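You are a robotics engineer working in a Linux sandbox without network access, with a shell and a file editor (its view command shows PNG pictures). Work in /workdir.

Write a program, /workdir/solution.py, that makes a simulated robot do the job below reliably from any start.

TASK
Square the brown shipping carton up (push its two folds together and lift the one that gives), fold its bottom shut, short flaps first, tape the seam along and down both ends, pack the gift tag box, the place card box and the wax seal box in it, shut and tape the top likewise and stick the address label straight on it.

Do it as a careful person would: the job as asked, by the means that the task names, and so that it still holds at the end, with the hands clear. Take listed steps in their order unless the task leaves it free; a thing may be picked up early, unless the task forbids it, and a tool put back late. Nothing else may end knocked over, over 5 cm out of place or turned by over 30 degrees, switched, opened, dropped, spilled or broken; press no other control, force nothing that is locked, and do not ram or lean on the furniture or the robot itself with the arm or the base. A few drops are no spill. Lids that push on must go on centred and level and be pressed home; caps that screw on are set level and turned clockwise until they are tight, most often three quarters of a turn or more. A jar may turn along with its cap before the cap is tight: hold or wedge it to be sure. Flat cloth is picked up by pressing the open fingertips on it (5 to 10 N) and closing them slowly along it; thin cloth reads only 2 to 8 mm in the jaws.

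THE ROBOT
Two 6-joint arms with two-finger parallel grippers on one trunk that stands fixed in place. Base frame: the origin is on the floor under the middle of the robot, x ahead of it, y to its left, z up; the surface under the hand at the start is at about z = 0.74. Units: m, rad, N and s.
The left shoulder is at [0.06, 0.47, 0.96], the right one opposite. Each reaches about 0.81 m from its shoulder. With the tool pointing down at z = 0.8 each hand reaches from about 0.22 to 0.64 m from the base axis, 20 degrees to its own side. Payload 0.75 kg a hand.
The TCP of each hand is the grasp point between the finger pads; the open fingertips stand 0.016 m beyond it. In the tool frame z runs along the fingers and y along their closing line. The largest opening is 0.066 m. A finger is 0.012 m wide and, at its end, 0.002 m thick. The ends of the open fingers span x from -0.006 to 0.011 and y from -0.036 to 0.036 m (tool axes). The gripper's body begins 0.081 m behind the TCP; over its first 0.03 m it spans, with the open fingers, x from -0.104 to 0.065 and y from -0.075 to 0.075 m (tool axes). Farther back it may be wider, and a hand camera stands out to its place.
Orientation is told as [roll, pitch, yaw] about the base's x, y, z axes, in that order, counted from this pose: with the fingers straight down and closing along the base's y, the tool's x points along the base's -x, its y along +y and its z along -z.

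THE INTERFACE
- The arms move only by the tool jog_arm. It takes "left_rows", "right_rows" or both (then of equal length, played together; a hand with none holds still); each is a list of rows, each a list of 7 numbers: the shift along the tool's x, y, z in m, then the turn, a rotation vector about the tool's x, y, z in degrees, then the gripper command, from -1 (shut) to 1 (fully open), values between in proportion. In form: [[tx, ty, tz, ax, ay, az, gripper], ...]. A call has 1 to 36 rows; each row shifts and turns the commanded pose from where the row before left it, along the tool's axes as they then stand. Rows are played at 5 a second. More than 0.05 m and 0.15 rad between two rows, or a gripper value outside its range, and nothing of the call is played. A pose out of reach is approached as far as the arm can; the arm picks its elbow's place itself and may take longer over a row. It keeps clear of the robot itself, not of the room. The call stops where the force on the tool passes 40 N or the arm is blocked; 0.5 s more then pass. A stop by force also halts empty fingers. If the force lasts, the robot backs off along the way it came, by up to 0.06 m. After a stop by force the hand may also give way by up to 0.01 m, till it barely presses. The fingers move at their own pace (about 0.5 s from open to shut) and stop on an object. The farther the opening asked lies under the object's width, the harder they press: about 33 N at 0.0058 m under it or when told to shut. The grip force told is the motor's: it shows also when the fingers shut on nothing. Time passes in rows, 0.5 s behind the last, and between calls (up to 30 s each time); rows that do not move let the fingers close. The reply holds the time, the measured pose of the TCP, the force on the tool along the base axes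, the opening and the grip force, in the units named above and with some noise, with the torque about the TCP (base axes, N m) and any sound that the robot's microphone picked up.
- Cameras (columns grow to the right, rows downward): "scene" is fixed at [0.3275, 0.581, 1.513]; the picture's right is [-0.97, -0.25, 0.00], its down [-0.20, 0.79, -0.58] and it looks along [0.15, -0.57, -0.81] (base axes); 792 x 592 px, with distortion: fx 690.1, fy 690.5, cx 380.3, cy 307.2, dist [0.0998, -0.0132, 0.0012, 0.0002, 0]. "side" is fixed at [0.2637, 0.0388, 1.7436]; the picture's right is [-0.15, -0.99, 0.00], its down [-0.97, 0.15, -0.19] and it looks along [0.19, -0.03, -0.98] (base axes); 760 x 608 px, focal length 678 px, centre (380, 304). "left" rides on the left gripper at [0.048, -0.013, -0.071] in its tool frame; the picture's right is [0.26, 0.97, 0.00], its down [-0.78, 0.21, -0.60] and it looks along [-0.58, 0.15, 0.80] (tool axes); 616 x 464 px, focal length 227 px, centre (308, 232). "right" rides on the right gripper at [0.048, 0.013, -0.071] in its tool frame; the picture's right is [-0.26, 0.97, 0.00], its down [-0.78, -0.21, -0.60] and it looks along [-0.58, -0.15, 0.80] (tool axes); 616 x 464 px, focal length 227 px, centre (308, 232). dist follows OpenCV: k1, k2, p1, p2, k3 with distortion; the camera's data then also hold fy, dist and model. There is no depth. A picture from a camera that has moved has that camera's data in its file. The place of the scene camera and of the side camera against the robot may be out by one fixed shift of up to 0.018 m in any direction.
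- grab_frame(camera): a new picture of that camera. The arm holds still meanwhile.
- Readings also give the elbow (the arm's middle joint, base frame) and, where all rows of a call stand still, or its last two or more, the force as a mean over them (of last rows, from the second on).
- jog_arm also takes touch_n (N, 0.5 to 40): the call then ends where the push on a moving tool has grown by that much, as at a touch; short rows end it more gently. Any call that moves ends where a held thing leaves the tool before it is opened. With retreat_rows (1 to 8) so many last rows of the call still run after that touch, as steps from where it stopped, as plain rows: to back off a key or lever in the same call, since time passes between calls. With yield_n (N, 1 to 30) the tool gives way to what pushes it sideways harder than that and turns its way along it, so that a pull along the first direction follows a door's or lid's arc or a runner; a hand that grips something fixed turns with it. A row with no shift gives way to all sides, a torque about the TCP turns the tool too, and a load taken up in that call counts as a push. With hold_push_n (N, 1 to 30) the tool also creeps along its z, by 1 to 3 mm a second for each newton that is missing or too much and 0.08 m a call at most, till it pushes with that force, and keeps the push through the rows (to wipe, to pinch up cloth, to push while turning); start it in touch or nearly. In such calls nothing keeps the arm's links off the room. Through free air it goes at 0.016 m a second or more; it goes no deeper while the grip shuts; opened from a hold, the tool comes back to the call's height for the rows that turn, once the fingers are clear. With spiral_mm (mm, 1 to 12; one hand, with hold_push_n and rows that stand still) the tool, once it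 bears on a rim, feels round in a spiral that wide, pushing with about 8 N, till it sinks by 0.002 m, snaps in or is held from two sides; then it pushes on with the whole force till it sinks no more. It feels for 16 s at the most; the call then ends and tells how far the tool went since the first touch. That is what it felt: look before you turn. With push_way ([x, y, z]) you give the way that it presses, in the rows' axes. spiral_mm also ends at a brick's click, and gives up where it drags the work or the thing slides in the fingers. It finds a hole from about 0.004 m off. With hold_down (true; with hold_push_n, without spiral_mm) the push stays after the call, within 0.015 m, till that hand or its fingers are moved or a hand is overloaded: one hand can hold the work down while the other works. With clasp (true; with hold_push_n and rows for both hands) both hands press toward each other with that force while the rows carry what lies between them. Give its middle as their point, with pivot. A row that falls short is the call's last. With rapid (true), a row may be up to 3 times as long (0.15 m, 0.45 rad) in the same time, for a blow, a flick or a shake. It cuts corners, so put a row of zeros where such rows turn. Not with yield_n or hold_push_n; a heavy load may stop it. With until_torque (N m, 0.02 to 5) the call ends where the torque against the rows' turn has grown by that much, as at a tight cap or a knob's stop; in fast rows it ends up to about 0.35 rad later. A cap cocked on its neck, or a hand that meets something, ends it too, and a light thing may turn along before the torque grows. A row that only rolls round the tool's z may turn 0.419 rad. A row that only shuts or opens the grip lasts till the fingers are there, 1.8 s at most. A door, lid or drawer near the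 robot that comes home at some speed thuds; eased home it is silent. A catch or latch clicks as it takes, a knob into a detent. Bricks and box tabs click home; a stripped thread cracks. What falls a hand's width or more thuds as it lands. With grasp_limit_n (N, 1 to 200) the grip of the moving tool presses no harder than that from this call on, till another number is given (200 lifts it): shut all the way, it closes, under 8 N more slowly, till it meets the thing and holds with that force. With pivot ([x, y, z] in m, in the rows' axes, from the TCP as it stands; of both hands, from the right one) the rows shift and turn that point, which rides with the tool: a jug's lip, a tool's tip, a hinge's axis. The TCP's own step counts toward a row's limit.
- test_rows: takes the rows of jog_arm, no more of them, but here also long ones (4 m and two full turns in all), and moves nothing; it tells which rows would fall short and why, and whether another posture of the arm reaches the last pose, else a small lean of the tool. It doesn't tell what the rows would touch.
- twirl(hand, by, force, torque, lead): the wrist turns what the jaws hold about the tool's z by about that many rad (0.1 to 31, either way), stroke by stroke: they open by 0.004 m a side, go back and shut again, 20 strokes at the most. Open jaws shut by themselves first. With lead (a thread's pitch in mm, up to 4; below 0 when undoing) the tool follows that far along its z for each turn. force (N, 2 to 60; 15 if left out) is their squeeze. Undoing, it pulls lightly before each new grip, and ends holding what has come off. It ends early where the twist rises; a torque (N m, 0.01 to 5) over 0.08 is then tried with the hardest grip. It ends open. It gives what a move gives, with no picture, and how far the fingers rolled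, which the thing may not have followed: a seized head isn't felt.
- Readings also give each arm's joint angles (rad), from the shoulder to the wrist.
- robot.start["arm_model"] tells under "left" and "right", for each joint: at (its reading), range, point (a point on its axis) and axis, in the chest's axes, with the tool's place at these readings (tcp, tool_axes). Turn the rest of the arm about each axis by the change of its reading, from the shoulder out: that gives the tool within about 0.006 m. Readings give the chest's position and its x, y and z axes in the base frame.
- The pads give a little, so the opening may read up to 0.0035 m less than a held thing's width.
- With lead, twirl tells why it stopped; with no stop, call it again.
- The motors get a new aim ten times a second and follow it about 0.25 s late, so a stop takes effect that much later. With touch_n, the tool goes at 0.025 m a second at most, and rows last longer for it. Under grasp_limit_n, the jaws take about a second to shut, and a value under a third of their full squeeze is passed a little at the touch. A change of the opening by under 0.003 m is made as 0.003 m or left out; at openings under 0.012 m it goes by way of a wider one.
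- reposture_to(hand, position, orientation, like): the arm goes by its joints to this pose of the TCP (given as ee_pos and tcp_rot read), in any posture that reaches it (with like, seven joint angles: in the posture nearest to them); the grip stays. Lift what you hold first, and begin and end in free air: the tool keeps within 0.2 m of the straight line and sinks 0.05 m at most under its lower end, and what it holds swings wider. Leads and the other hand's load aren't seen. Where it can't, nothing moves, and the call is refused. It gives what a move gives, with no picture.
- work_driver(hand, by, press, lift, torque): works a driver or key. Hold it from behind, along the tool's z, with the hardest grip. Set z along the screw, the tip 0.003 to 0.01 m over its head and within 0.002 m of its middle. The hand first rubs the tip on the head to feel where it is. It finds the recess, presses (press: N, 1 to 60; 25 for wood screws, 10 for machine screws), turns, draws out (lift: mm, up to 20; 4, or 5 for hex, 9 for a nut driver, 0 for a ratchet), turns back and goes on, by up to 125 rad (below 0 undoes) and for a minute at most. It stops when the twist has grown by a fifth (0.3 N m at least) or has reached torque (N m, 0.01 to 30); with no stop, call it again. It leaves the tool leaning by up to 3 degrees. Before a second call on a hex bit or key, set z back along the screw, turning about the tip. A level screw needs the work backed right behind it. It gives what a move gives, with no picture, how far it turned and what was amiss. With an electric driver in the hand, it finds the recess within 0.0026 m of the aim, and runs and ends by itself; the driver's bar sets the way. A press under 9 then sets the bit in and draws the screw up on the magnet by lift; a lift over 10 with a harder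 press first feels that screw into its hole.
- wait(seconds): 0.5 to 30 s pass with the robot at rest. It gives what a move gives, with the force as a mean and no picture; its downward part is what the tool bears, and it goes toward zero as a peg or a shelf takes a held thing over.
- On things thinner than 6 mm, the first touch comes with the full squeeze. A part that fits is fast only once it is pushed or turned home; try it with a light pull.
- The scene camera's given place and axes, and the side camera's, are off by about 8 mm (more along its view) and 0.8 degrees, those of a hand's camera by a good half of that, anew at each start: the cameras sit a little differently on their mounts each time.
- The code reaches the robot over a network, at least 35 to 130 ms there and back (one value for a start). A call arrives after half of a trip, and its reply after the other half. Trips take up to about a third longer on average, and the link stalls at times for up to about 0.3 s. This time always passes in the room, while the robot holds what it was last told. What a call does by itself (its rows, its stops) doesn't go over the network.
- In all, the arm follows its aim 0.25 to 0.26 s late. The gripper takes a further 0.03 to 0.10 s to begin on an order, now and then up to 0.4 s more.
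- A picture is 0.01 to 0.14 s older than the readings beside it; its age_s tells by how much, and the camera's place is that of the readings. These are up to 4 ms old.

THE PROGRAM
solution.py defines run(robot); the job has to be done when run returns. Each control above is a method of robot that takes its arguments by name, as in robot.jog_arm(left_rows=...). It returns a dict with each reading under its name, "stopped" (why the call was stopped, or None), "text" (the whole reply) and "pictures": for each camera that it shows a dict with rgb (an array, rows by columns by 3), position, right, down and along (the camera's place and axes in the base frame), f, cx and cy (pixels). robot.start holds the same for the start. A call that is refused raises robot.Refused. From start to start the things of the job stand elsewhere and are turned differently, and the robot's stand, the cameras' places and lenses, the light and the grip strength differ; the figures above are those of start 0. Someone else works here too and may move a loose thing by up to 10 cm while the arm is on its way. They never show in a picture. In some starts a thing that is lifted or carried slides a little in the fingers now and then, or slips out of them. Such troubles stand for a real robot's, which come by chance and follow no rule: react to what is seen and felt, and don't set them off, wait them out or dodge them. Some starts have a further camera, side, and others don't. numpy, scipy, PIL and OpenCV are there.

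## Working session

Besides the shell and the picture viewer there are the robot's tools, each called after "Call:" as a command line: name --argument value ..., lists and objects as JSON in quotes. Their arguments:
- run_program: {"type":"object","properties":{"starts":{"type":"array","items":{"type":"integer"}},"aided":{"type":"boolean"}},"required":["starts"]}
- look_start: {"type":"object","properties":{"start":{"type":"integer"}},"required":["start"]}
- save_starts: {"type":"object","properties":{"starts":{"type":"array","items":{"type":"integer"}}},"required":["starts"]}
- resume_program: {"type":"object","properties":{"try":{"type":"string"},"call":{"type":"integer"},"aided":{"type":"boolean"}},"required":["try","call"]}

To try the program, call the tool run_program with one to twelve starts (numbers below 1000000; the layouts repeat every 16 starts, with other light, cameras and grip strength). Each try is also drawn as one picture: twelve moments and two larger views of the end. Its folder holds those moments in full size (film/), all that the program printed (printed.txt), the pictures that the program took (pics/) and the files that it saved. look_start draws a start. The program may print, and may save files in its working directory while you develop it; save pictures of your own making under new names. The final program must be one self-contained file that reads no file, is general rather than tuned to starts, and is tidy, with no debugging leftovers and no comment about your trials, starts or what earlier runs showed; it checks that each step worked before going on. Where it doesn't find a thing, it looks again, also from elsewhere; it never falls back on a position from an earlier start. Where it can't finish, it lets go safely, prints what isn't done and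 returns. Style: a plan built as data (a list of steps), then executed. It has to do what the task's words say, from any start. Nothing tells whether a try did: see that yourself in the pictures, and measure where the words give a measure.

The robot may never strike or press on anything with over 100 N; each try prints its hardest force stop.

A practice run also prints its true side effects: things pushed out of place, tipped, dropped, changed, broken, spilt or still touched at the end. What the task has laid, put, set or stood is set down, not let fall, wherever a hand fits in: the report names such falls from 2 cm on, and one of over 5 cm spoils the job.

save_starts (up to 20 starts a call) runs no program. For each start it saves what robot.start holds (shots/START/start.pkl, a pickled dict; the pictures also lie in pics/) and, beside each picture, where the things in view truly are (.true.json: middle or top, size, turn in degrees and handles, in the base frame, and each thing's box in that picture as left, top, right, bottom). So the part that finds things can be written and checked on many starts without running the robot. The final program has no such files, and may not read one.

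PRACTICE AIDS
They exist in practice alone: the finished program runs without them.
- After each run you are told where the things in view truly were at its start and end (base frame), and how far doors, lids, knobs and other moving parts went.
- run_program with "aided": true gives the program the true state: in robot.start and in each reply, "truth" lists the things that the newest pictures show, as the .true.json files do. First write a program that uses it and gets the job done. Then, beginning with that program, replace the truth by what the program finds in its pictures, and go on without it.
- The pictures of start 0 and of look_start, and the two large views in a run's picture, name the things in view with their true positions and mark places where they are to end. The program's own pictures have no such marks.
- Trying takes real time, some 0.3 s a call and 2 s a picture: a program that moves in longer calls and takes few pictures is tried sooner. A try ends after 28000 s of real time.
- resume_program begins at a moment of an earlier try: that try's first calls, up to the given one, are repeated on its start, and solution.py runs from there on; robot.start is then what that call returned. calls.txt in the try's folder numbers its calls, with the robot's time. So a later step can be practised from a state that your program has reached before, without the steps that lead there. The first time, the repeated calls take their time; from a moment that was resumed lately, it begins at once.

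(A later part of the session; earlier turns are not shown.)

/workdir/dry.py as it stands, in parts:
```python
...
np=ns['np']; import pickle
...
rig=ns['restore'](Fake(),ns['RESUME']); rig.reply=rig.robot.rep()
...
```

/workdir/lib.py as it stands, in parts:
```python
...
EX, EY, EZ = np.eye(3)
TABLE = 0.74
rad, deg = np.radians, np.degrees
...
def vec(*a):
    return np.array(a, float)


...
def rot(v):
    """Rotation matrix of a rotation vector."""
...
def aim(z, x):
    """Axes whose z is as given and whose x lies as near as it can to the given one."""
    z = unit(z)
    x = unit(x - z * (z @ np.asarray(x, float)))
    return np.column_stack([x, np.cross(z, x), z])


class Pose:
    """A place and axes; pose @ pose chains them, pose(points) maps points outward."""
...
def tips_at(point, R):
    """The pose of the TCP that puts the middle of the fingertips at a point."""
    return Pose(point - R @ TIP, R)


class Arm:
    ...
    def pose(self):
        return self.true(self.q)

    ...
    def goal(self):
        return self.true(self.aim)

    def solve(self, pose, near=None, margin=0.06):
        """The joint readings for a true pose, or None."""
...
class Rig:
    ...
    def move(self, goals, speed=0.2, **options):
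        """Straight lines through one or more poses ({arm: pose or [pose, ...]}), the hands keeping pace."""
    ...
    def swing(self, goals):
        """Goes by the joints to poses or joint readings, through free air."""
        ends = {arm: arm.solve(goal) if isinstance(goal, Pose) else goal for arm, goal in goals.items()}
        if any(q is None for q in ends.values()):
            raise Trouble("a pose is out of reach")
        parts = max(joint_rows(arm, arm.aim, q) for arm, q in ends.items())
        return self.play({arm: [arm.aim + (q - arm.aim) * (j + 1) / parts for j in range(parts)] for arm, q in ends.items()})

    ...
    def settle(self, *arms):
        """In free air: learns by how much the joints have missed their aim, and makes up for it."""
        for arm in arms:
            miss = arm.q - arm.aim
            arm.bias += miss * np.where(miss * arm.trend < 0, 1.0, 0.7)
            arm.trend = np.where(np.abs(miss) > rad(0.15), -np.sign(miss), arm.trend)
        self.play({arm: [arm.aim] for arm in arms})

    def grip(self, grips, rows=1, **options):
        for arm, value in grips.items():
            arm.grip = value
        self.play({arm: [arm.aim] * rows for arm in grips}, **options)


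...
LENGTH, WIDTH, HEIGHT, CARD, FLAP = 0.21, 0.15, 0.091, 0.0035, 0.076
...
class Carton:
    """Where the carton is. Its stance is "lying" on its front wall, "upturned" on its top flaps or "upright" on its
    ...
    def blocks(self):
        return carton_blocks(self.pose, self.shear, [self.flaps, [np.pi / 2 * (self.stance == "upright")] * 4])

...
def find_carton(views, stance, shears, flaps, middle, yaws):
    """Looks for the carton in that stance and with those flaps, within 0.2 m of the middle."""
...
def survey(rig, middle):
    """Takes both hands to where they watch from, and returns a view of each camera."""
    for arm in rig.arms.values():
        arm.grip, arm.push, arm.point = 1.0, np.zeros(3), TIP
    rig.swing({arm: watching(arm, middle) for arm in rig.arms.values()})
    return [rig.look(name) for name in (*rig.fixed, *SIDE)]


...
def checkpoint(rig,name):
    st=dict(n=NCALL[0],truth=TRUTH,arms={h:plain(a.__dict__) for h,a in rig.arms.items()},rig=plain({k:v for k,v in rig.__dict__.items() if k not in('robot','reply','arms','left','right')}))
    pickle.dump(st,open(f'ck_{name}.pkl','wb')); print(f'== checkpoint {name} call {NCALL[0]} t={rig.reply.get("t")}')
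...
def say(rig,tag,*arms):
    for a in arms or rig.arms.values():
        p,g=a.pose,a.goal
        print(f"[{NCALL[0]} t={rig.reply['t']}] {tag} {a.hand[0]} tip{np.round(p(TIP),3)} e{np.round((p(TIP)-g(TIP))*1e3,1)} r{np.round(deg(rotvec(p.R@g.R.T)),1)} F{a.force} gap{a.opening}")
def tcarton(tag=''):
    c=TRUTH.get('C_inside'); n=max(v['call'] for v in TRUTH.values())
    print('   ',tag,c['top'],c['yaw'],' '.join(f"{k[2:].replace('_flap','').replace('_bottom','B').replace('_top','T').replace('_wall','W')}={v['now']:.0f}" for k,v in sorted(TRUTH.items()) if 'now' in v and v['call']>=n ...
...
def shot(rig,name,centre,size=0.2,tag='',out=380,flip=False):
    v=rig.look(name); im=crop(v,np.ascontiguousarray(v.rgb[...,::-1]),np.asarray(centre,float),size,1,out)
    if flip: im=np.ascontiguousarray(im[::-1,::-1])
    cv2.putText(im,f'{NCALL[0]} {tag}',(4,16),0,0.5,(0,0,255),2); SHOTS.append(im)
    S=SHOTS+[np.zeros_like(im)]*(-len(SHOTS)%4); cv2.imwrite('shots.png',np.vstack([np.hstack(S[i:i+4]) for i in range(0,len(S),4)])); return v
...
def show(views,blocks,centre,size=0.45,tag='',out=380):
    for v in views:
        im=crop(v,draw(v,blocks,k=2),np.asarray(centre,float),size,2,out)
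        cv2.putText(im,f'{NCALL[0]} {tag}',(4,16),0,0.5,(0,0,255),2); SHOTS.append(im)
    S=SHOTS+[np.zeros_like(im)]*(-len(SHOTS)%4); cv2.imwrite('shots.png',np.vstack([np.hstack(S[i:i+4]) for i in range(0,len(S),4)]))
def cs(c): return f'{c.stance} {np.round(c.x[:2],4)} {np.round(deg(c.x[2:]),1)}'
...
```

```bash
cd /workdir; cat src/d_models.py src/f_steps.py src/z_dev.py
```

```text
# ---------------------------------------------------------------- fitting block models to pictures

CORNERS = np.array([[x, y, z] for x in (-1, 1) for y in (-1, 1) for z in (-1, 1)], float)


def block_edges(half, step):
    """Points on a block's twelve edges, with each edge's direction and the normals of its two faces."""
    out = []
    for i in range(3):
        j, k = (i + 1) % 3, (i + 2) % 3
        count = int(2 * half[i] / step)
        for a in (-1, 1):
            for b in (-1, 1):
                for t in (np.arange(count) + 0.5) / max(count, 1) * 2 - 1:
                    e = np.eye(3)
                    out.append([t * half[i] * e[i] + a * half[j] * e[j] + b * half[k] * e[k], e[i], a * e[j], b * e[k]])
    return np.array(out)


def silhouette(view, blocks):
    mask = np.zeros(view.rgb.shape[:2], np.uint8)
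    for pose, half in blocks:
        corners = pose(CORNERS * half)
        if view.depth(corners).min() > 0.005:
            hull = cv2.convexHull(np.int32(np.clip(view.project(corners), -4000, 4000) * 16))
            cv2.fillConvexPoly(mask, hull, 1, shift=4)
    return mask


def edge_marks(view, points, along, outward, reach, gate):
    """Which edge points are found in the picture, where, and the normal there. gate(inner, outer) tells by colour."""
    uv, n, _ = view.across(points, along, outward)
    d, f, seen = view.profile(uv, n, reach + 2.5, view.stack)
    good = gate(f[:, :-10, :3], f[:, 10:, :3]) & seen[:, :-10] & seen[:, 10:]
    slope = norm(f[:, 6:-4, 3:] - f[:, 4:-6, 3:], axis=-1)
    off, height = peak(d[5:-5], slope * good / (1 + (d[5:-5] / (1.5 * reach)) ** 2))
    return height > 5, uv + off[:, None] * n, n


def fit_blocks(views, model, x0, spread, gate, reaches=(0.02, 0.01, 0.005, 0.003), step=0.008):
    """Fits the outline of model(x), a list of (pose, half sizes), to the views. Returns x, its spread and its support."""
    edges = [block_edges(half, step) for _, half in model(x0)]
    x, marks, fit = np.array(x0, float), [], None

    def points(x):
        return np.vstack([pose(e[:, 0]) for (pose, _), e in zip(model(x), edges)])

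    def misses(x):
        at = points(x)
        return np.concatenate([((view.project(at[index]) - uv) * n).sum(1) / px for view, index, uv, n, px in marks])

    for reach in reaches:
        blocks, at, marks, offered = model(x), points(x), [], 0
        along, n1, n2 = (np.vstack([e[:, k] @ pose.R.T for (pose, _), e in zip(blocks, edges)]) for k in (1, 2, 3))
        for view in views:
            ray = at - view.pose.p
            index = np.flatnonzero(((ray * n1).sum(1) * (ray * n2).sum(1) < 0) & (view.depth(at) > 0.03)
                                   & view.inside(view.project(at), 4))
            if len(index) == 0:
                continue
            uv, n, _ = view.across(at[index], along[index], (n1 + n2)[index])
            mask = silhouette(view, blocks)
            index = index[(view.sample(uv + 2 * n, mask) == 0) & (view.sample(uv + 4 * n, mask) == 0)]
            if len(index) == 0:
                continue
            px = float(np.clip(round(reach * view.f[0] / np.median(view.depth(at[index]))), 2, 30))
            found, uv, n = edge_marks(view, at[index], along[index], (n1 + n2)[index], px, gate)
            marks.append((view, index[found], uv[found], n[found], max(0.6, px / 5)))
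            offered += len(index)
        if sum(len(m[1]) for m in marks) < 8:
            return np.array(x0, float), np.array(spread, float), 0.0
        fit = least_squares(lambda y: np.r_[0.6 * soften(misses(x0 + y * spread)), y], (x - x0) / spread, max_nfev=15)
        x = x0 + fit.x * spread
    return x, np.sqrt(np.diag(np.linalg.inv(fit.jac.T @ fit.jac))) * spread, np.sum(np.abs(misses(x)) < 1.5) / offered


def is_card(f):
    return (f[..., 1] < -0.05) & (f[..., 1] > -0.33) & (f[..., 2] > 0.08) & (f[..., 2] - f[..., 1] > 0.2)


def is_tape(f):
    return (f[..., 2] > 0.5) & (f[..., 1] < -0.12) & (f[..., 2] > -1.25 * f[..., 1])


def is_robot(f):
    return (f[..., 0] < -0.75) & (np.abs(f[..., 1]) < 0.13) & (np.abs(f[..., 2]) < 0.15)


def card_edge(inner, outer):
    return ((is_card(inner) | is_tape(inner)) & ~is_robot(outer)
            & ((outer[..., 2] - outer[..., 1] < 0.16) | ((outer[..., 1] < -0.36) & ~is_tape(outer))))


def level(x):
    """The frame on the table at x[:2], turned by x[2]."""
    return Pose(vec(x[0], x[1], TABLE), rot(x[2] * EZ))


def likeness(view, test):
    """A picture that is 1 where the colour passes the test, 0 where the robot may hide it, and -1 elsewhere."""
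    if test not in view.maps:
        f = view.stack[..., :3]
        view.maps[test] = cv2.GaussianBlur(np.where(test(f), 1, np.where(is_robot(f), 0, -1)).astype(np.float32), (0, 0), 1.5)
    return view.maps[test]


def agreement(views, test, points):
    """For each point, the mean over the views of its likeness."""
    total = 0
    for view in views:
        uv = view.project(points)
        total = total + view.sample(uv, likeness(view, test)) * view.inside(uv)
    return total / len(views)


def search(views, parts, middle, reach, yaw, turn, cell=0.025, step=rad(12)):
    """The score, place and yaw at which a thing's parts, [(colour test, points)], fall best on their colours."""
    best = vec(middle[0], middle[1], yaw)
    for _ in range(4):
        shifts = np.arange(-np.ceil(reach / cell), np.ceil(reach / cell) + 1) * cell
        places = table_grid(best[0] + shifts, best[1] + shifts, TABLE).reshape(-1, 3)
        yaws = best[2] + np.arange(-np.ceil(turn / step), np.ceil(turn / step) + 1) * step
        scores = np.array([np.mean([agreement(views, test, places[:, None] + points @ rot(a * EZ).T).mean(1)
                                    for test, points in parts], 0) for a in yaws])
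        k, j = np.unravel_index(scores.argmax(), scores.shape)
        best, reach, turn, cell, step = np.r_[places[j, :2], yaws[k]], cell, step / 2, cell / 2, step / 2
    return scores.max(), best


# ---------------------------------------------------------------- the carton

LENGTH, WIDTH, HEIGHT, CARD, FLAP = 0.21, 0.15, 0.091, 0.0035, 0.076
WALLS = ("front", "right", "back", "left")


def carton_blocks(pose, shear, flaps):
    """The carton's walls and flaps. Its frame lies in the middle of the front wall's inner face: x toward the right
    wall, y toward the top, z into the carton. shear is 90 degrees when square; flaps[end][wall], bottom first, is 0
    for a flap in line with its wall and 90 degrees for a shut one."""
    side = WIDTH * vec(np.cos(shear), 0, np.sin(shear))
    corners = [-LENGTH / 2 * EX, LENGTH / 2 * EX, LENGTH / 2 * EX + side, -LENGTH / 2 * EX + side]
    blocks = []
    for k in range(4):
        a, b = corners[k], corners[(k + 1) % 4]
        x = unit(b - a)
        z = np.cross(x, EY)
        wall = pose @ Pose((a + b) / 2 - CARD / 2 * z, np.column_stack([x, EY, z]))
        span, high = (LENGTH / 2, HEIGHT / 2) if k % 2 == 0 else (WIDTH / 2, HEIGHT / 2 - 0.004)
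        blocks.append((wall, vec(span, high, CARD / 2)))
        for end, sign in enumerate((-1, 1)):
            flap = wall @ Pose(sign * high * EY, rot(sign * flaps[end][k] * EX)) @ Pose(sign * FLAP / 2 * EY)
            blocks.append((flap, vec(span - (0.002 if k % 2 == 0 else 0.005), FLAP / 2, CARD / 2)))
    return blocks


def surface(blocks, step):
    """Points spread over the middle planes of flat blocks."""
    def spread(half):
        count = max(2, round(2 * half / step))
        return np.linspace(-half + 0.003, half - 0.003, count)

    return np.vstack([pose(table_grid(spread(half[0]), spread(half[1]), 0).reshape(-1, 3)) for pose, half in blocks])


class Carton:
    """Where the carton is. Its stance is "lying" on its front wall, "upturned" on its top flaps or "upright" on its
    shut bottom. x holds its place, the heading of its length, its shear and the angles of the four flaps that are
    toward the robot (lying) or up (standing): near, right, far and left."""

    def __init__(self, stance, x):
        self.stance, self.x = stance, np.r_[x, np.zeros(8 - len(x))]
        self.shear, self.flaps = self.x[3], self.x[4:]
        self.level = level(self.x)                      # on the table, under the front wall's or the carton's middle
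        self.u, self.w = self.level.R[:, 0], self.level.R[:, 1]
        self.rim = HEIGHT + (FLAP if stance == "upturned" else CARD / 2)
        if stance == "lying":
            self.pose = self.level + CARD * EZ
        else:
            half = WIDTH / 2 * vec(np.cos(self.shear), np.sin(self.shear), 0)
            self.pose = self.level @ Pose((self.rim - HEIGHT / 2) * EZ - half, rot(-np.pi / 2 * EX))

    def blocks(self):
        return carton_blocks(self.pose, self.shear, [self.flaps, [np.pi / 2 * (self.stance == "upright")] * 4])

    def fitted(self, views, spread, reaches=(0.01, 0.005, 0.003)):
        """The carton near this one whose outline fits the views best, and how much of its outline was found."""
        x, _, support = fit_blocks(views, lambda x: Carton(self.stance, x).blocks(), self.x, np.asarray(spread) + 1e-6,
                                   card_edge, reaches)
        return Carton(self.stance, x), support


def find_carton(views, stance, shears, flaps, middle, yaws):
    """Looks for the carton in that stance and with those flaps, within 0.2 m of the middle."""
    found = []
    for shear in shears:
        points = surface(Carton(stance, np.r_[0, 0, 0, shear, flaps]).blocks(), 0.04) - TABLE * EZ
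        found += [(*search(views, [(is_card, points)], middle, 0.2, yaw, 0), shear) for yaw in yaws]
    spread = np.r_[0.01, 0.01, 0.1, 0.1 if len(shears) > 1 else 0.05, [0.03] * 4]
    fits = [Carton(stance, np.r_[x, shear, flaps]).fitted(views, spread, (0.02, 0.01, 0.005, 0.003))
            for _, x, shear in sorted(found, key=lambda f: -f[0])[:4]]
    return max(fits, key=lambda f: f[1])
# ---------------------------------------------------------------- looking and getting about

def slant(toward, degrees):
    """The direction that leans so far from straight down."""
    return np.asarray(toward) * np.sin(rad(degrees)) - EZ * np.cos(rad(degrees))


def watching(arm, middle):
    """The pose, clear over everything on the table, from which a hand's camera sees the work."""
    toward = unit(vec(0.6, -0.8 * arm.side, 0))
    return tips_at(vec(middle[0], middle[1], TABLE + 0.31) - 0.25 * toward, aim(slant(toward, 24), -toward))


def survey(rig, middle):
    """Takes both hands to where they watch from, and returns a view of each camera."""
    for arm in rig.arms.values():
        arm.grip, arm.push, arm.point = 1.0, np.zeros(3), TIP
    rig.swing({arm: watching(arm, middle) for arm in rig.arms.values()})
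    return [rig.look(name) for name in (*rig.fixed, *SIDE)]


# ---- dev harness
import os, sys, pickle, time
np.set_printoptions(precision=4, suppress=True, linewidth=200)
LOG=[]; TRUTH={}; NCALL=[0]
def short(n): return n.replace('brown shipping carton','C').replace(' ','_')
class Spy:
    def __init__(s,robot): s._r=robot; s.start=robot.start; s.Refused=robot.Refused; s.rig=None; s.note(robot.start)
    def note(s,rep):
        for t in rep.get('truth',[]): TRUTH[short(t['name'])]=dict(t,call=NCALL[0])
    def __getattr__(s,name):
        def f(**kw):
            rep=getattr(s._r,name)(**kw); NCALL[0]+=1; s.note(rep)
            if rep['stopped']: print(f'[{NCALL[0]}] STOP',rep['stopped'][:110])
            extra=[l for l in rep['text'].split('\n') if not l.startswith(('t:','left_','right_','chest','left joints','right joints','stopped','taken'))]
            if extra: print(f'[{NCALL[0]}]   >>',extra)
            LOG.append(dict(n=NCALL[0],name=name,kw={k:v for k,v in kw.items() if not k.endswith('_rows')},hands=[k[:-5] for k in kw if k.endswith('_rows')],
                rep={k:v for k,v in rep.items() if k!='pictures'},
                cams={k:{a:b for a,b in c.items() if a!='rgb'} for k,c in rep.get('pictures',{}).items()},
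                arms={h:dict(aim=a.aim.copy(),trend=a.trend.copy(),bias=a.bias.copy(),cmd=(a.command.p,a.command.R),err=a.error.copy(),load=a.load,push=a.push.copy()) for h,a in s.rig.arms.items()} if s.rig else None))
            for k,c in rep.get('pictures',{}).items():
                os.makedirs('im',exist_ok=True); cv2.imwrite(f'im/{NCALL[0]:03d}_{k}.png',np.asarray(c['rgb'])[...,::-1])
            return rep
        return f
def plain(o):
    if isinstance(o,Arm): return {'@':'ArmRef','hand':o.hand}
    if type(o).__name__ in globals() and hasattr(o,'__dict__'): return {'@':type(o).__name__,**{k:plain(v) for k,v in o.__dict__.items()}}
    if isinstance(o,dict): return {k:plain(v) for k,v in o.items()}
    if isinstance(o,(list,tuple)): return type(o)(plain(v) for v in o)
    return o
def unplain(o,rig=None):
    if isinstance(o,dict):
        if o.get('@')=='ArmRef': return rig.arms[o['hand']]
        if '@' in o:
            x=object.__new__(globals()[o['@']]); x.__dict__.update({k:unplain(v,rig) for k,v in o.items() if k!='@'}); return x
        return {k:unplain(v,rig) for k,v in o.items()}
    if isinstance(o,(list,tuple)): return type(o)(unplain(v,rig) for v in o)
    return o
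def checkpoint(rig,name):
    st=dict(n=NCALL[0],truth=TRUTH,arms={h:plain(a.__dict__) for h,a in rig.arms.items()},rig=plain({k:v for k,v in rig.__dict__.items() if k not in('robot','reply','arms','left','right')}))
    pickle.dump(st,open(f'ck_{name}.pkl','wb')); print(f'== checkpoint {name} call {NCALL[0]} t={rig.reply.get("t")}')
def restore(robot,path):
    st=pickle.load(open(path,'rb')); rig=object.__new__(Rig); rig.robot=robot; rig.arms={}; rig.reply=robot.start if robot else {}
    for h,d in st['arms'].items():
        a=object.__new__(Arm); a.point=TIP; a.__dict__.update(unplain(d)); rig.arms[h]=a
    rig.left,rig.right=rig.arms['left'],rig.arms['right']; rig.__dict__.update(unplain(st['rig'],rig)); NCALL[0]=st['n']; TRUTH.update(st['truth'])
    return rig
def say(rig,tag,*arms):
    for a in arms or rig.arms.values():
        p,g=a.pose,a.goal
        print(f"[{NCALL[0]} t={rig.reply['t']}] {tag} {a.hand[0]} tip{np.round(p(TIP),3)} e{np.round((p(TIP)-g(TIP))*1e3,1)} r{np.round(deg(rotvec(p.R@g.R.T)),1)} F{a.force} gap{a.opening}")
def tcarton(tag=''):
    c=TRUTH.get('C_inside'); n=max(v['call'] for v in TRUTH.values())
    print('   ',tag,c['top'],c['yaw'],' '.join(f"{k[2:].replace('_flap','').replace('_bottom','B').replace('_top','T').replace('_wall','W')}={v['now']:.0f}" for k,v in sorted(TRUTH.items()) if 'now' in v and v['call']>=n-1))
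def draw(view,blocks,col=(255,0,0),k=1,im=None):
    if im is None: im=cv2.resize(view.rgb[...,::-1],None,fx=k,fy=k,interpolation=cv2.INTER_CUBIC)
    for pose,half in blocks:
        P=pose(CORNERS*half)
        if view.depth(P).min()<0.005: continue
        uv=np.int32(((view.project(P)+0.5)*k-0.5)*16)
        for i in range(8):
            for j in range(i):
                if np.sum(CORNERS[i]!=CORNERS[j])==1: cv2.line(im,tuple(uv[i]),tuple(uv[j]),col,1,cv2.LINE_AA,4)
    return im
def crop(view,im,centre,size,k=1,out=480):
    uv=(view.project(centre)+0.5)*k; r=size/2*view.f[0]/view.depth(centre)*k
    M=np.array([[out/2/r,0,out/2-uv[0]*out/2/r],[0,out/2/r,out/2-uv[1]*out/2/r]])
    return cv2.warpAffine(im,M,(out,out),flags=cv2.INTER_CUBIC)
def snap(rig,*names):
    return [rig.look(n) for n in names or rig.fixed]
def run(robot):
    sys.stdout=open('out.txt','w',buffering=1)
    spy=Spy(robot)
    rig=restore(spy,RESUME) if RESUME else Rig(spy)
    spy.rig=rig
    try: main(rig)
    except Exception as e:
        import traceback; traceback.print_exc(file=sys.stdout)
    finally: pickle.dump(LOG,open('log.pkl','wb'))
RESUME=None
def ortho(view,origin,a,b,ra,rb,k=3000,grid=0.01):
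    A=np.arange(ra[0],ra[1],1/k); B=np.arange(rb[1],rb[0],-1/k)
    P=origin+A[None,:,None]*a+B[:,None,None]*b
    uv=view.project(P).astype(np.float32); im=cv2.remap(np.ascontiguousarray(view.rgb[...,::-1]),uv[...,0],uv[...,1],cv2.INTER_CUBIC)
    if grid:
        ov=im.copy()
        for t in np.arange(np.ceil(ra[0]/grid),ra[1]/grid):
            x=int((t*grid-ra[0])*k); cv2.line(ov,(x,0),(x,im.shape[0]),(255,0,0) if t%5 else (0,0,255),1)
            if t%2==0: cv2.putText(im,f'{t*grid*1000:.0f}',(x-12,12),0,0.4,(0,0,255)); cv2.putText(ov,f'{t*grid*1000:.0f}',(x-12,12),0,0.4,(0,0,255))
        for t in np.arange(np.ceil(rb[0]/grid),rb[1]/grid):
            y=int((rb[1]-t*grid)*k); cv2.line(ov,(0,y),(im.shape[1],y),(255,0,0) if t%5 else (0,0,255),1)
            if t%2==0: cv2.putText(im,f'{t*grid*1000:.0f}',(0,y+4),0,0.4,(0,0,255)); cv2.putText(ov,f'{t*grid*1000:.0f}',(0,y+4),0,0.4,(0,0,255))
        im=cv2.addWeighted(im,0.7,ov,0.3,0)
    return im

SHOTS=[]
def shot(rig,name,centre,size=0.2,tag='',out=380,flip=False):
    v=rig.look(name); im=crop(v,np.ascontiguousarray(v.rgb[...,::-1]),np.asarray(centre,float),size,1,out)
    if flip: im=np.ascontiguousarray(im[::-1,::-1])
    cv2.putText(im,f'{NCALL[0]} {tag}',(4,16),0,0.5,(0,0,255),2); SHOTS.append(im)
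    S=SHOTS+[np.zeros_like(im)]*(-len(SHOTS)%4); cv2.imwrite('shots.png',np.vstack([np.hstack(S[i:i+4]) for i in range(0,len(S),4)])); return v
def lying(x): return level(x)+CARD*EZ
def tilt(d,t): return d*np.sin(rad(t))-EZ*np.cos(rad(t))
def show(views,blocks,centre,size=0.45,tag='',out=380):
    for v in views:
        im=crop(v,draw(v,blocks,k=2),np.asarray(centre,float),size,2,out)
        cv2.putText(im,f'{NCALL[0]} {tag}',(4,16),0,0.5,(0,0,255),2); SHOTS.append(im)
    S=SHOTS+[np.zeros_like(im)]*(-len(SHOTS)%4); cv2.imwrite('shots.png',np.vstack([np.hstack(S[i:i+4]) for i in range(0,len(S),4)]))
def cs(c): return f'{c.stance} {np.round(c.x[:2],4)} {np.round(deg(c.x[2:]),1)}'
def keep(views,name): pickle.dump([plain({k:v for k,v in dict(name=w.name,rgb=w.rgb,f=w.f,c=w.c,dist=w.dist,pose=w.pose,white=w.white).items()}) for w in views],open(f'views_{name}.pkl','wb'))
def kept(path):
    out=[]
    for d in unplain(pickle.load(open(path,'rb'))): out.append(View(d['name'],dict(rgb=d['rgb'],f=d['f'][0],fy=d['f'][1],cx=d['c'][0],cy=d['c'][1],dist=d['dist']),d['pose'],d['white']))
    return out
```

```bash
cd /workdir && cat src/b_vis.py; cat dry.py; cat last; cat mk; sed -n '/^RESUME/,$p' runs/037_start15/solution.py; cat runs/037_start15/out.txt
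```

```text
# ---------------------------------------------------------------- pictures

def camera_pose(picture):
    axes = np.column_stack([picture["right"], picture["down"], picture["along"]])
    return Pose(picture["position"], Rotation.from_matrix(axes).as_matrix())


class View:
    """A picture with its camera. Its features are log brightness, log green/red and log green/blue."""

    def __init__(self, name, picture, pose, white=(5.45, 0, 0.02)):
        self.name, self.pose, self.rgb = name, pose, np.asarray(picture["rgb"])
        self.f = vec(picture["f"], picture.get("fy", picture["f"]))
        self.c = vec(picture["cx"], picture["cy"])
        self.dist = picture.get("dist")
        self.size = vec(*self.rgb.shape[1::-1])
        self.log = log = np.log(cv2.GaussianBlur(self.rgb.astype(np.float32), (0, 0), 0.6) + 12)
        self.feat = np.dstack([log.mean(2), log[..., 1] - log[..., 0], log[..., 1] - log[..., 2]])
        self.balance(white)

    def balance(self, white):
        """Stacks the features, counted from those of the bare table, on the picture's own colours."""
        self.white, self.maps = white, {}
        self.stack = np.dstack([self.feat - np.float32(white), np.exp(self.log)])

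    def depth(self, points):
        return (np.asarray(points) - self.pose.p) @ self.pose.R[:, 2]

    def project(self, points, pose=None):
        pose = pose or self.pose
        X = (np.asarray(points, float) - pose.p) @ pose.R
        xy = X[..., :2] / np.maximum(X[..., 2:], 1e-3)
        if self.dist is not None:
            k1, k2, p1, p2, k3 = self.dist
            x, y = xy[..., 0], xy[..., 1]
            r2 = np.minimum(x * x + y * y, 2.0)
            k = 1 + r2 * (k1 + r2 * (k2 + r2 * k3))
            xy = np.stack([x * k + 2 * p1 * x * y + p2 * (r2 + 2 * x * x),
                           y * k + p1 * (r2 + 2 * y * y) + 2 * p2 * x * y], -1)
        return xy * self.f + self.c

    def inside(self, uv, margin=2):
        return ((uv > margin) & (uv < self.size - 1 - margin)).all(-1)

    def sample(self, uv, image=None):
        image = self.feat if image is None else image
        flat = uv.reshape(-1, 2).astype(np.float32)
        grid = np.vstack([flat, np.zeros((1000 - len(flat) % 1000, 2), np.float32)]).reshape(-1, 1000, 2)
        out = cv2.remap(image, grid[..., 0], grid[..., 1], cv2.INTER_LINEAR, borderMode=cv2.BORDER_REPLICATE)
        return out.reshape((-1,) + image.shape[2:])[:len(flat)].reshape(uv.shape[:-1] + image.shape[2:])

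    def across(self, points, along, outward):
        """Where edge points lie in the picture, the edge's normal there, and pixels per metre along it."""
        uv = self.project(points)
        t = self.project(points + 1e-3 * along) - uv
        n = t[:, ::-1] * (-1, 1) / (norm(t, axis=1, keepdims=True) + 1e-12)
        k = ((self.project(points + 1e-3 * outward) - uv) * n).sum(1)
        return uv, n * np.where(k < 0, -1, 1)[:, None], np.abs(k) * 1e3

    def profile(self, uv, n, reach, image=None):
        """Half-pixel steps across an edge: the steps, what is seen there, and whether it is in the picture."""
        d = np.arange(-reach, reach + 0.01, 0.5)
        line = uv[:, None] + d[None, :, None] * n[:, None]
        t = (n[:, ::-1] * (-1.5, 1.5))[:, None]
        return d, sum(self.sample(line + k * t, image) for k in (-1, 0, 1)) / 3, self.inside(line)


def peak(d, score):
    """Place and height of each row's highest score."""
    k = np.clip(score.argmax(1), 1, len(d) - 2)
    a, b, c = (score[np.arange(len(k)), k + j] for j in (-1, 0, 1))
    return d[k] + 0.5 * np.clip(0.5 * (a - c) / np.minimum(a - 2 * b + c, -1e-9), -1, 1), b * (b >= a) * (b >= c)


def along_lines(lines, step):
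    """Points on (from, to, outward) lines, with the lines' directions and outward directions."""
    out = []
    for a, b, outward in lines:
        a, b = np.asarray(a, float), np.asarray(b, float)
        k = max(2, round(norm(b - a) / step))
        out.append([a + (b - a) * ((np.arange(k) + 0.5) / k)[:, None], np.tile(unit(b - a), (k, 1)),
                    np.tile(vec(*outward), (k, 1))])
    return [np.vstack(part) for part in zip(*out)]


def soften(r):
    """Residuals whose squares sum to a Cauchy loss."""
    return np.sign(r) * np.sqrt(np.log1p(r * r))


def table_grid(xs, ys, z):
    X, Y = np.meshgrid(xs, ys, indexing="ij")
    return np.stack([X, Y, np.full_like(X, z)], -1)


# ---------------------------------------------------------------- the cutting mat, as a ruler for all cameras

MAT_HALF = vec(0.2, 0.22, 0)
MAT_RIM = along_lines([((k * 0.2, -0.22, 0), (k * 0.2, 0.22, 0), (k, 0, 0)) for k in (1, -1)]
                      + [((-0.2, k * 0.22, 0), (0.2, k * 0.22, 0), (0, k, 0)) for k in (1, -1)], 0.005)
MAT_GRID = along_lines([((x, -0.2, 0), (x, 0.2, 0), EX) for x in np.arange(-0.18, 0.18, 0.05)]
                       + [((-0.18, y, 0), (0.18, y, 0), EY) for y in np.arange(-0.2, 0.21, 0.05)], 0.01)


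def find_mat(views):
    """Middle of the mat: the place that holds the most green and the least bare table."""
    grid = table_grid(np.arange(0.1, 1.0, 0.004), np.arange(-0.5, 0.5, 0.004), TABLE)
    score = np.zeros(grid.shape[:2], np.float32)
    for view in views:
        uv = view.project(grid)
        f = view.sample(uv)
        bare = (f[..., 0] > 4.9) & (np.abs(f[..., 1]) < 0.1) & (f[..., 2] < 0.15)
        score += ((f[..., 1] > 0.18) * 1.0 - bare) * view.inside(uv) / len(views)
    score = cv2.boxFilter(score, -1, (110, 100))
    return grid[np.unravel_index(score.argmax(), score.shape)] if score.max() > 0.08 else None


def mat_marks(view, mat, reach, grid):
    """Points of the mat's rim or grid lines, with where they are seen and the normal there."""
    points, along, outward = MAT_GRID if grid else MAT_RIM
    points = points + mat
    uv, n, scale = view.across(points, along, outward)
    ok = view.inside(uv, 6 if grid else -reach) & (view.depth(points) > 0.03) & (scale > (300 if grid else 100))
    points, uv, n = points[ok], uv[ok], n[ok]
    if not len(points):
        return points, uv, n
    d, f, seen = view.profile(uv, n, reach + 3)
    if grid:
        a, mid, b = f[:, 2:-10], f[:, 6:-6], f[:, 10:-2]
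        good = (np.minimum(a[..., 1], b[..., 1]) > 0.15) & (np.abs(a[..., 0] - b[..., 0]) < 0.12)
        score = (mid[..., 0] - 0.5 * (a[..., 0] + b[..., 0])) / 0.03
    else:
        a, b, light = f[:, :-12], f[:, 12:], np.exp(f[..., 0])
        good = ((a[..., 1] - b[..., 1] > 0.12) & (a[..., 1] > 0.1) & (b[..., 0] - a[..., 0] > 0.15)
                & (b[..., 2] < 0.17) & seen[:, :-12] & seen[:, 12:])
        score = (light[:, 7:-5] - light[:, 5:-7]) / 6
    off, height = peak(d[6:-6], score * good)
    return points[height > 1], (uv + off[:, None] * n)[height > 1], n[height > 1]


def table_white(view, mat):
    """The features of the bare table round the mat."""
    points = mat + MAT_RIM[0] + 0.015 * MAT_RIM[2]
    uv = view.project(points)
    f = view.sample(uv)[view.inside(uv) & (view.depth(points) > 0.03)]
    f = f[(f[:, 0] > 4.6) & (np.abs(f[:, 1]) < 0.13) & (np.abs(f[:, 2]) < 0.16)]
    return np.median(f[f[:, 0] >= np.median(f[:, 0])], 0) if len(f) > 20 else view.white


def align_to_mat(view, mat, shift, turn, reaches):
    """Moves the view's camera so that the mat fits. Returns the fit's information matrix, or None."""
    given, x = view.pose, np.zeros(6)

    def moved(x):
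        return Pose(given.p + x[:3], rot(x[3:]) @ given.R)

    def misses(x):
        return ((view.project(points, moved(x)) - uv) * n).sum(1)

    for reach in reaches:
        marks = [mat_marks(view, mat, reach, grid) for grid in ((False, True) if reach <= 3 else (False,))]
        points, uv, n = (np.vstack(part) for part in zip(*marks))
        if len(points) < 25:
            view.pose = given
            return None
        fit = least_squares(lambda x: np.r_[0.5 * soften(misses(x) / max(0.4, reach / 6)), x[:3] / shift, x[3:] / turn],
                            x, x_scale=[0.01] * 3 + [0.03] * 3, max_nfev=30)
        x = fit.x
        view.pose = moved(x)
    if np.mean(np.abs(misses(x)) < 0.7) < 0.85:
        view.pose = given
        return None
    view.grid_marks = len(marks[-1][0])
    return fit.jac.T @ fit.jac


# kinematic dry run of solution.py (RESUME runs only): arms reach their aim exactly
import sys,os,io
os.makedirs('/tmp/dry',exist_ok=True)
ns={}; exec(compile(open('/workdir/solution.py').read(),'solution.py','exec'),ns); os.chdir('/tmp/dry')
np=ns['np']; import pickle
START=pickle.load(open('/workdir/shots/15/start.pkl','rb'))
class Fake:
    start=START; Refused=Exception; t=0
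    def rep(s,pics={}):
        r=dict(stopped=None,text='',t=round(s.t,1),pictures=pics)
        for h,a in rig.arms.items():
            p=ns['forward'](h,a.aim); r[h+'_ee_pos']=p.p; r[h+'_tcp_rot']=ns['Rotation'].from_matrix(p.R@ns['DOWN']).as_euler('xyz')
            r[h+'_joint angles']=np.insert(a.aim,2,0); r[h+'_finger_gap']=0.02; r[h+'_wrist_force']=[0,0,0]; r[h+'_wrist_torque']=[0,0,0]; r[h+'_grip_force']=0
        return r
    def jog_arm(s,**k): s.t+=0.6+0.2*len(k.get('left_rows') or k.get('right_rows')); return s.rep()
    def wait(s,seconds): s.t+=seconds; return s.rep()
    def reposture_to(s,**k): return s.rep()
    def grab_frame(s,camera): return s.rep({camera:START['pictures'][camera]})
rig=ns['restore'](Fake(),ns['RESUME']); rig.reply=rig.robot.rep()
out=sys.stdout
if '-v' not in sys.argv: sys.stdout=io.StringIO()
try: ns['main'](rig); print('dry ok, t=',rig.robot.t,file=out)
except Exception:
    import traceback; print(''.join(traceback.format_exc().splitlines(True)[3:])[-900:],file=out)
#!/bin/bash
cd /workdir; for d in $(ls -d runs/* | tail -${1:-1}); do echo "## $d"; cut -c1-${W:-200} $d/out.txt; cp $d/shots.png v/s.png 2>/dev/null; done
#!/bin/bash
cd /workdir; cat src/[a-y]_*.py src/z_dev.py > lib.py; cat lib.py "$@" > solution.py; python3 -m py_compile solution.py
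RESUME=None
def ortho(view,origin,a,b,ra,rb,k=3000,grid=0.01):
    A=np.arange(ra[0],ra[1],1/k); B=np.arange(rb[1],rb[0],-1/k)
    P=origin+A[None,:,None]*a+B[:,None,None]*b
    uv=view.project(P).astype(np.float32); im=cv2.remap(np.ascontiguousarray(view.rgb[...,::-1]),uv[...,0],uv[...,1],cv2.INTER_CUBIC)
    if grid:
        ov=im.copy()
        for t in np.arange(np.ceil(ra[0]/grid),ra[1]/grid):
            x=int((t*grid-ra[0])*k); cv2.line(ov,(x,0),(x,im.shape[0]),(255,0,0) if t%5 else (0,0,255),1)
            if t%2==0: cv2.putText(im,f'{t*grid*1000:.0f}',(x-12,12),0,0.4,(0,0,255)); cv2.putText(ov,f'{t*grid*1000:.0f}',(x-12,12),0,0.4,(0,0,255))
        for t in np.arange(np.ceil(rb[0]/grid),rb[1]/grid):
            y=int((rb[1]-t*grid)*k); cv2.line(ov,(0,y),(im.shape[1],y),(255,0,0) if t%5 else (0,0,255),1)
            if t%2==0: cv2.putText(im,f'{t*grid*1000:.0f}',(0,y+4),0,0.4,(0,0,255)); cv2.putText(ov,f'{t*grid*1000:.0f}',(0,y+4),0,0.4,(0,0,255))
        im=cv2.addWeighted(im,0.7,ov,0.3,0)
    return im

SHOTS=[]
def shot(rig,name,centre,size=0.2,tag='',out=380,flip=False):
    v=rig.look(name); im=crop(v,np.ascontiguousarray(v.rgb[...,::-1]),np.asarray(centre,float),size,1,out)
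    if flip: im=np.ascontiguousarray(im[::-1,::-1])
    cv2.putText(im,f'{NCALL[0]} {tag}',(4,16),0,0.5,(0,0,255),2); SHOTS.append(im)
    S=SHOTS+[np.zeros_like(im)]*(-len(SHOTS)%4); cv2.imwrite('shots.png',np.vstack([np.hstack(S[i:i+4]) for i in range(0,len(S),4)])); return v
def lying(x): return level(x)+CARD*EZ
def tilt(d,t): return d*np.sin(rad(t))-EZ*np.cos(rad(t))
def show(views,blocks,centre,size=0.45,tag='',out=380):
    for v in views:
        im=crop(v,draw(v,blocks,k=2),np.asarray(centre,float),size,2,out)
        cv2.putText(im,f'{NCALL[0]} {tag}',(4,16),0,0.5,(0,0,255),2); SHOTS.append(im)
    S=SHOTS+[np.zeros_like(im)]*(-len(SHOTS)%4); cv2.imwrite('shots.png',np.vstack([np.hstack(S[i:i+4]) for i in range(0,len(S),4)]))
def cs(c): return f'{c.stance} {np.round(c.x[:2],4)} {np.round(deg(c.x[2:]),1)}'
def keep(views,name): pickle.dump([plain({k:v for k,v in dict(name=w.name,rgb=w.rgb,f=w.f,c=w.c,dist=w.dist,pose=w.pose,white=w.white).items()}) for w in views],open(f'views_{name}.pkl','wb'))
def kept(path):
    out=[]
    for d in unplain(pickle.load(open(path,'rb'))): out.append(View(d['name'],dict(rgb=d['rgb'],f=d['f'][0],fy=d['f'][1],cx=d['c'][0],cy=d['c'][1],dist=d['dist']),d['pose'],d['white']))
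    return out
RESUME='/workdir/runs/033_start15/ck_square.pkl'
def main(rig):
    L,R=rig.left,rig.right; W=vec(0.46,0,0)
    c=Carton('lying',vec(0.5026,0.0175,rad(-84.3),rad(86.2)))
    M=c.pose@Pose(WIDTH/2*vec(np.cos(c.shear),0,np.sin(c.shear))); n=0.04
    for name,lean,x,E,g in (('yside',35,-EY,vec(0.004,0,0.0172),-1),('flat',0,-EZ,TIP,0.55),('+x',35,vec(0,-0.3,1),vec(0.008,0,0.016),-1)):
        G={}
        for a in (L,R):
            Rg=aim(np.cos(rad(lean))*a.side*EX-np.sin(rad(lean))*EZ,x); nn=n+0.022*(lean==0)
            G[a]=Pose(vec(-a.side*0.1085+nn/np.tan(c.shear),0,nn)-Rg@E,Rg); a.grip=g; a.point=E
        def held(M,out=0): return {a:M@(G[a]+-out*a.side*EX) for a in G}
        rig.swing({a:p+0.12*EZ for a,p in held(M,0.06).items()}); rig.move(held(M,0.02)); rig.settle(L,R)
        rig.move(held(M),0.05)
        for F,l in ((5,0),(5,0.012),(5,0.0)):
            for a in G: a.push=F*a.side*c.u
            rig.move(held(M+l*EZ,0),0.03)
            if l: say(rig,f'{name} F{F} l{l}'); shot(rig,'scene',M.p,0.45,f'F{F} l{l}',300); tcarton()
        for a in G: a.push=0*EX
        rig.move(held(M,0.03),0.06); rig.move({a:p+0.12*EZ for a,p in held(M,0.06).items()})
[96 t=134.1] yside F5 l0.012 l tip[0.493 0.119 0.871] e[ 0.2 -0.  -0.3] r[0.  0.1 0.2] F[-1.   4.2 -6.1] gap0.0
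[96 t=134.1] yside F5 l0.012 r tip[ 0.516 -0.099  0.867] e[ 1.5 -0.2 -4.3] r[ 0.1  0.5 -0.3] F[ 3.8 -2.7 -5.7] gap0.0
     [0.458, 0.013, 0.819] -84.0 backB=0 backT=0 backW=94 frontT=1 leftB=0 leftT=0 leftW=86 rightB=-0 rightT=0 rightW=86
[106 t=146.7] flat F5 l0.012 l tip[0.495 0.117 0.889] e[ 1.8  0.4 -3.4] r[ 0.2  0.3 -0. ] F[ 9.1  1.1 -9.3] gap0.0512
[106 t=146.7] flat F5 l0.012 r tip[ 0.516 -0.101  0.888] e[ 1.3 -1.7 -4.4] r[-0.2  0.6 -0.1] F[11.7 -1.8 -8.2] gap0.0512
     [0.458, 0.013, 0.819] -84.0 backB=0 backT=0 backW=91 frontT=1 leftB=0 leftT=0 leftW=89 rightB=-0 rightT=0 rightW=89
[116 t=160.9] +x F5 l0.012 l tip[0.496 0.121 0.867] e[ 2.7  0.8 -0.4] r[-0.3 -0.   0.4] F[ 0.7  4.6 -6.2] gap0.0
[116 t=160.9] +x F5 l0.012 r tip[ 0.518 -0.102  0.864] e[ 1.8 -2.  -3.5] r[ 0.2  0.5 -0.2] F[ 2.  -4.7 -6. ] gap0.0
     [0.458, 0.013, 0.819] -84.0 backB=0 backT=0 backW=93 frontT=1 leftB=0 leftT=0 leftW=87 rightB=-0 rightT=0 rightW=87
```

```bash
cd /workdir && cat > e.py <<'EOF'
RESUME='/workdir/runs/033_start15/ck_square.pkl'
def main(rig):
    L,R=rig.left,rig.right
    c=Carton('lying',vec(0.5026,0.0175,rad(-84.3),rad(86.2)))
    u,v=c.u,c.w
    sh=WIDTH*np.cos(c.shear); top=WIDTH*np.sin(c.shear)+CARD/2
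    al=rad(35)
    zt=vec(np.sin(al),np.cos(al),0)
    best=None
    for sx in (1,-1):
        G=tips_at(vec(sh,-0.1215+0.026,top),aim(zt,sx*vec(np.cos(al),-np.sin(al),0)))
        qs=[]
        for th in range(0,91,15):
            P=c.pose@Pose((0,0,0),rot(-rad(th)*EX))@G
            q=L.solve(P+(0.06*th/90*EZ-0.1*th/90*v),qs[-1] if qs else L.aim); qs.append(q)
            if q is None: break
        print(sx,[None if q is None else np.round(deg(q)).tolist() for q in qs])
        if qs[-1] is not None:
            cost=np.abs(qs[0]-L.aim).sum()
            if best is None or cost<best[0]: best=(cost,G)
    G=best[1]; P0=c.pose@G; back=-0.05*P0.R[:,2]
    L.grip=0.2
    rig.swing({L:P0+(back+0.06*EZ)}); rig.move({L:P0+back}); rig.settle(L)
    rig.move({L:P0},0.08); say(rig,'at',L); shot(rig,'scene',P0.p,0.4,'at')
    rig.grip({L:-1},3); say(rig,'grip',L); tcarton()
    piv=vec(0,0.1215,-CARD); p0=c.pose(piv); p1=vec(0.45,0.02,TABLE)-0.078*v
    def held(th):
        Rm=c.pose.R@rot(-rad(th)*EX)
        s=np.clip(th/55,0,1)
        return Pose(p0+(p1-p0)*s-Rm@piv,Rm)@G
    for a,b in ((0,30),(30,60),(60,90)):
        rig.move({L:[held(t) for t in np.arange(a+5,b+1,5)]},0.1); say(rig,f'th{b}',L); shot(rig,'scene',vec(0.48,0,0.85),0.5,f'{b}'); tcarton()
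    rig.grip({L:0.3},2); rig.move({L:L.goal+-0.06*L.goal.R[:,2]},0.1)
    views=survey(rig,vec(0.45,0.02))
    c,s=find_carton(views,'upturned',[rad(90)],[0]*4,vec(0.45,0.02),[c.x[2]]); print(cs(c),s); tcarton()
    show(views,c.blocks(),vec(0.45,0.02,0.85))
    rig.cx=c.x; checkpoint(rig,'stand')
EOF
./mk e.py && python3 dry.py -v 2>&1 | cut -c1-330 | head -30
```

```text
1 [[66.0, 40.0, 109.0, 42.0, -65.0, 70.0], [62.0, 30.0, 107.0, 49.0, -44.0, 68.0], [56.0, 25.0, 101.0, 67.0, -23.0, 55.0], [49.0, 26.0, 90.0, 140.0, -13.0, -13.0], [43.0, 32.0, 76.0, 9.0, 28.0, 125.0], [38.0, 41.0, 59.0, 22.0, 47.0, 120.0], [34.0, 56.0, 35.0, 29.0, 68.0, 125.0]]
-1 [[67.0, 40.0, 108.0, -137.0, 65.0, 69.0], [63.0, 30.0, 106.0, -130.0, 44.0, 67.0], [57.0, 26.0, 99.0, -111.0, 23.0, 52.0], [50.0, 26.0, 89.0, -39.0, 15.0, -14.0], [44.0, 32.0, 74.0, 8.0, 29.0, -54.0], [39.0, 42.0, 56.0, 21.0, 49.0, -59.0], [35.0, 58.0, 29.0, 29.0, 71.0, -53.0]]
[90 t=7.2] at l tip[ 0.409 -0.002  0.895] e[0. 0. 0.] r[0. 0. 0.] F[0. 0. 0.] gap0.02
[90 t=8.4] grip l tip[ 0.409 -0.002  0.895] e[0. 0. 0.] r[0. 0. 0.] F[0. 0. 0.] gap0.02
     [0.458, 0.013, 0.819] -84.0 backB=0 backT=0 backW=94 frontB=-0 leftB=0 leftT=0 leftW=86 rightB=-0 rightT=0 rightW=86
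[90 t=11.4] th30 l tip[ 0.378 -0.001  0.983] e[0. 0. 0.] r[ 0. -0.  0.] F[0. 0. 0.] gap0.02
     [0.458, 0.013, 0.819] -84.0 backB=0 backT=0 backW=94 frontB=-0 leftB=0 leftT=0 leftW=86 rightB=-0 rightT=0 rightW=86
[90 t=14.4] th60 l tip[0.399 0.005 1.005] e[0. 0. 0.] r[ 0. -0.  0.] F[0. 0. 0.] gap0.02
     [0.458, 0.013, 0.819] -84.0 backB=0 backT=0 backW=94 frontB=-0 leftB=0 leftT=0 leftW=86 rightB=-0 rightT=0 rightW=86
[90 t=17.4] th90 l tip[0.528 0.018 0.957] e[-0.  0. -0.] r[ 0. -0. -0.] F[0. 0. 0.] gap0.02
     [0.458, 0.013, 0.819] -84.0 backB=0 backT=0 backW=94 frontB=-0 leftB=0 leftT=0 leftW=86 rightB=-0 rightT=0 rightW=86
upturned [ 0.4492 -0.0421] [-86.3  89.7   0.   -0.2   6.   -0.9] 0.13081761006289308
     [0.458, 0.013, 0.819] -84.0 backB=0 backT=0 backW=94 frontB=-0 leftB=0 leftT=0 leftW=86 rightB=-0 rightT=0 rightW=86
== checkpoint stand call 90 t=21.8
dry ok, t= 21.799999999999997
```

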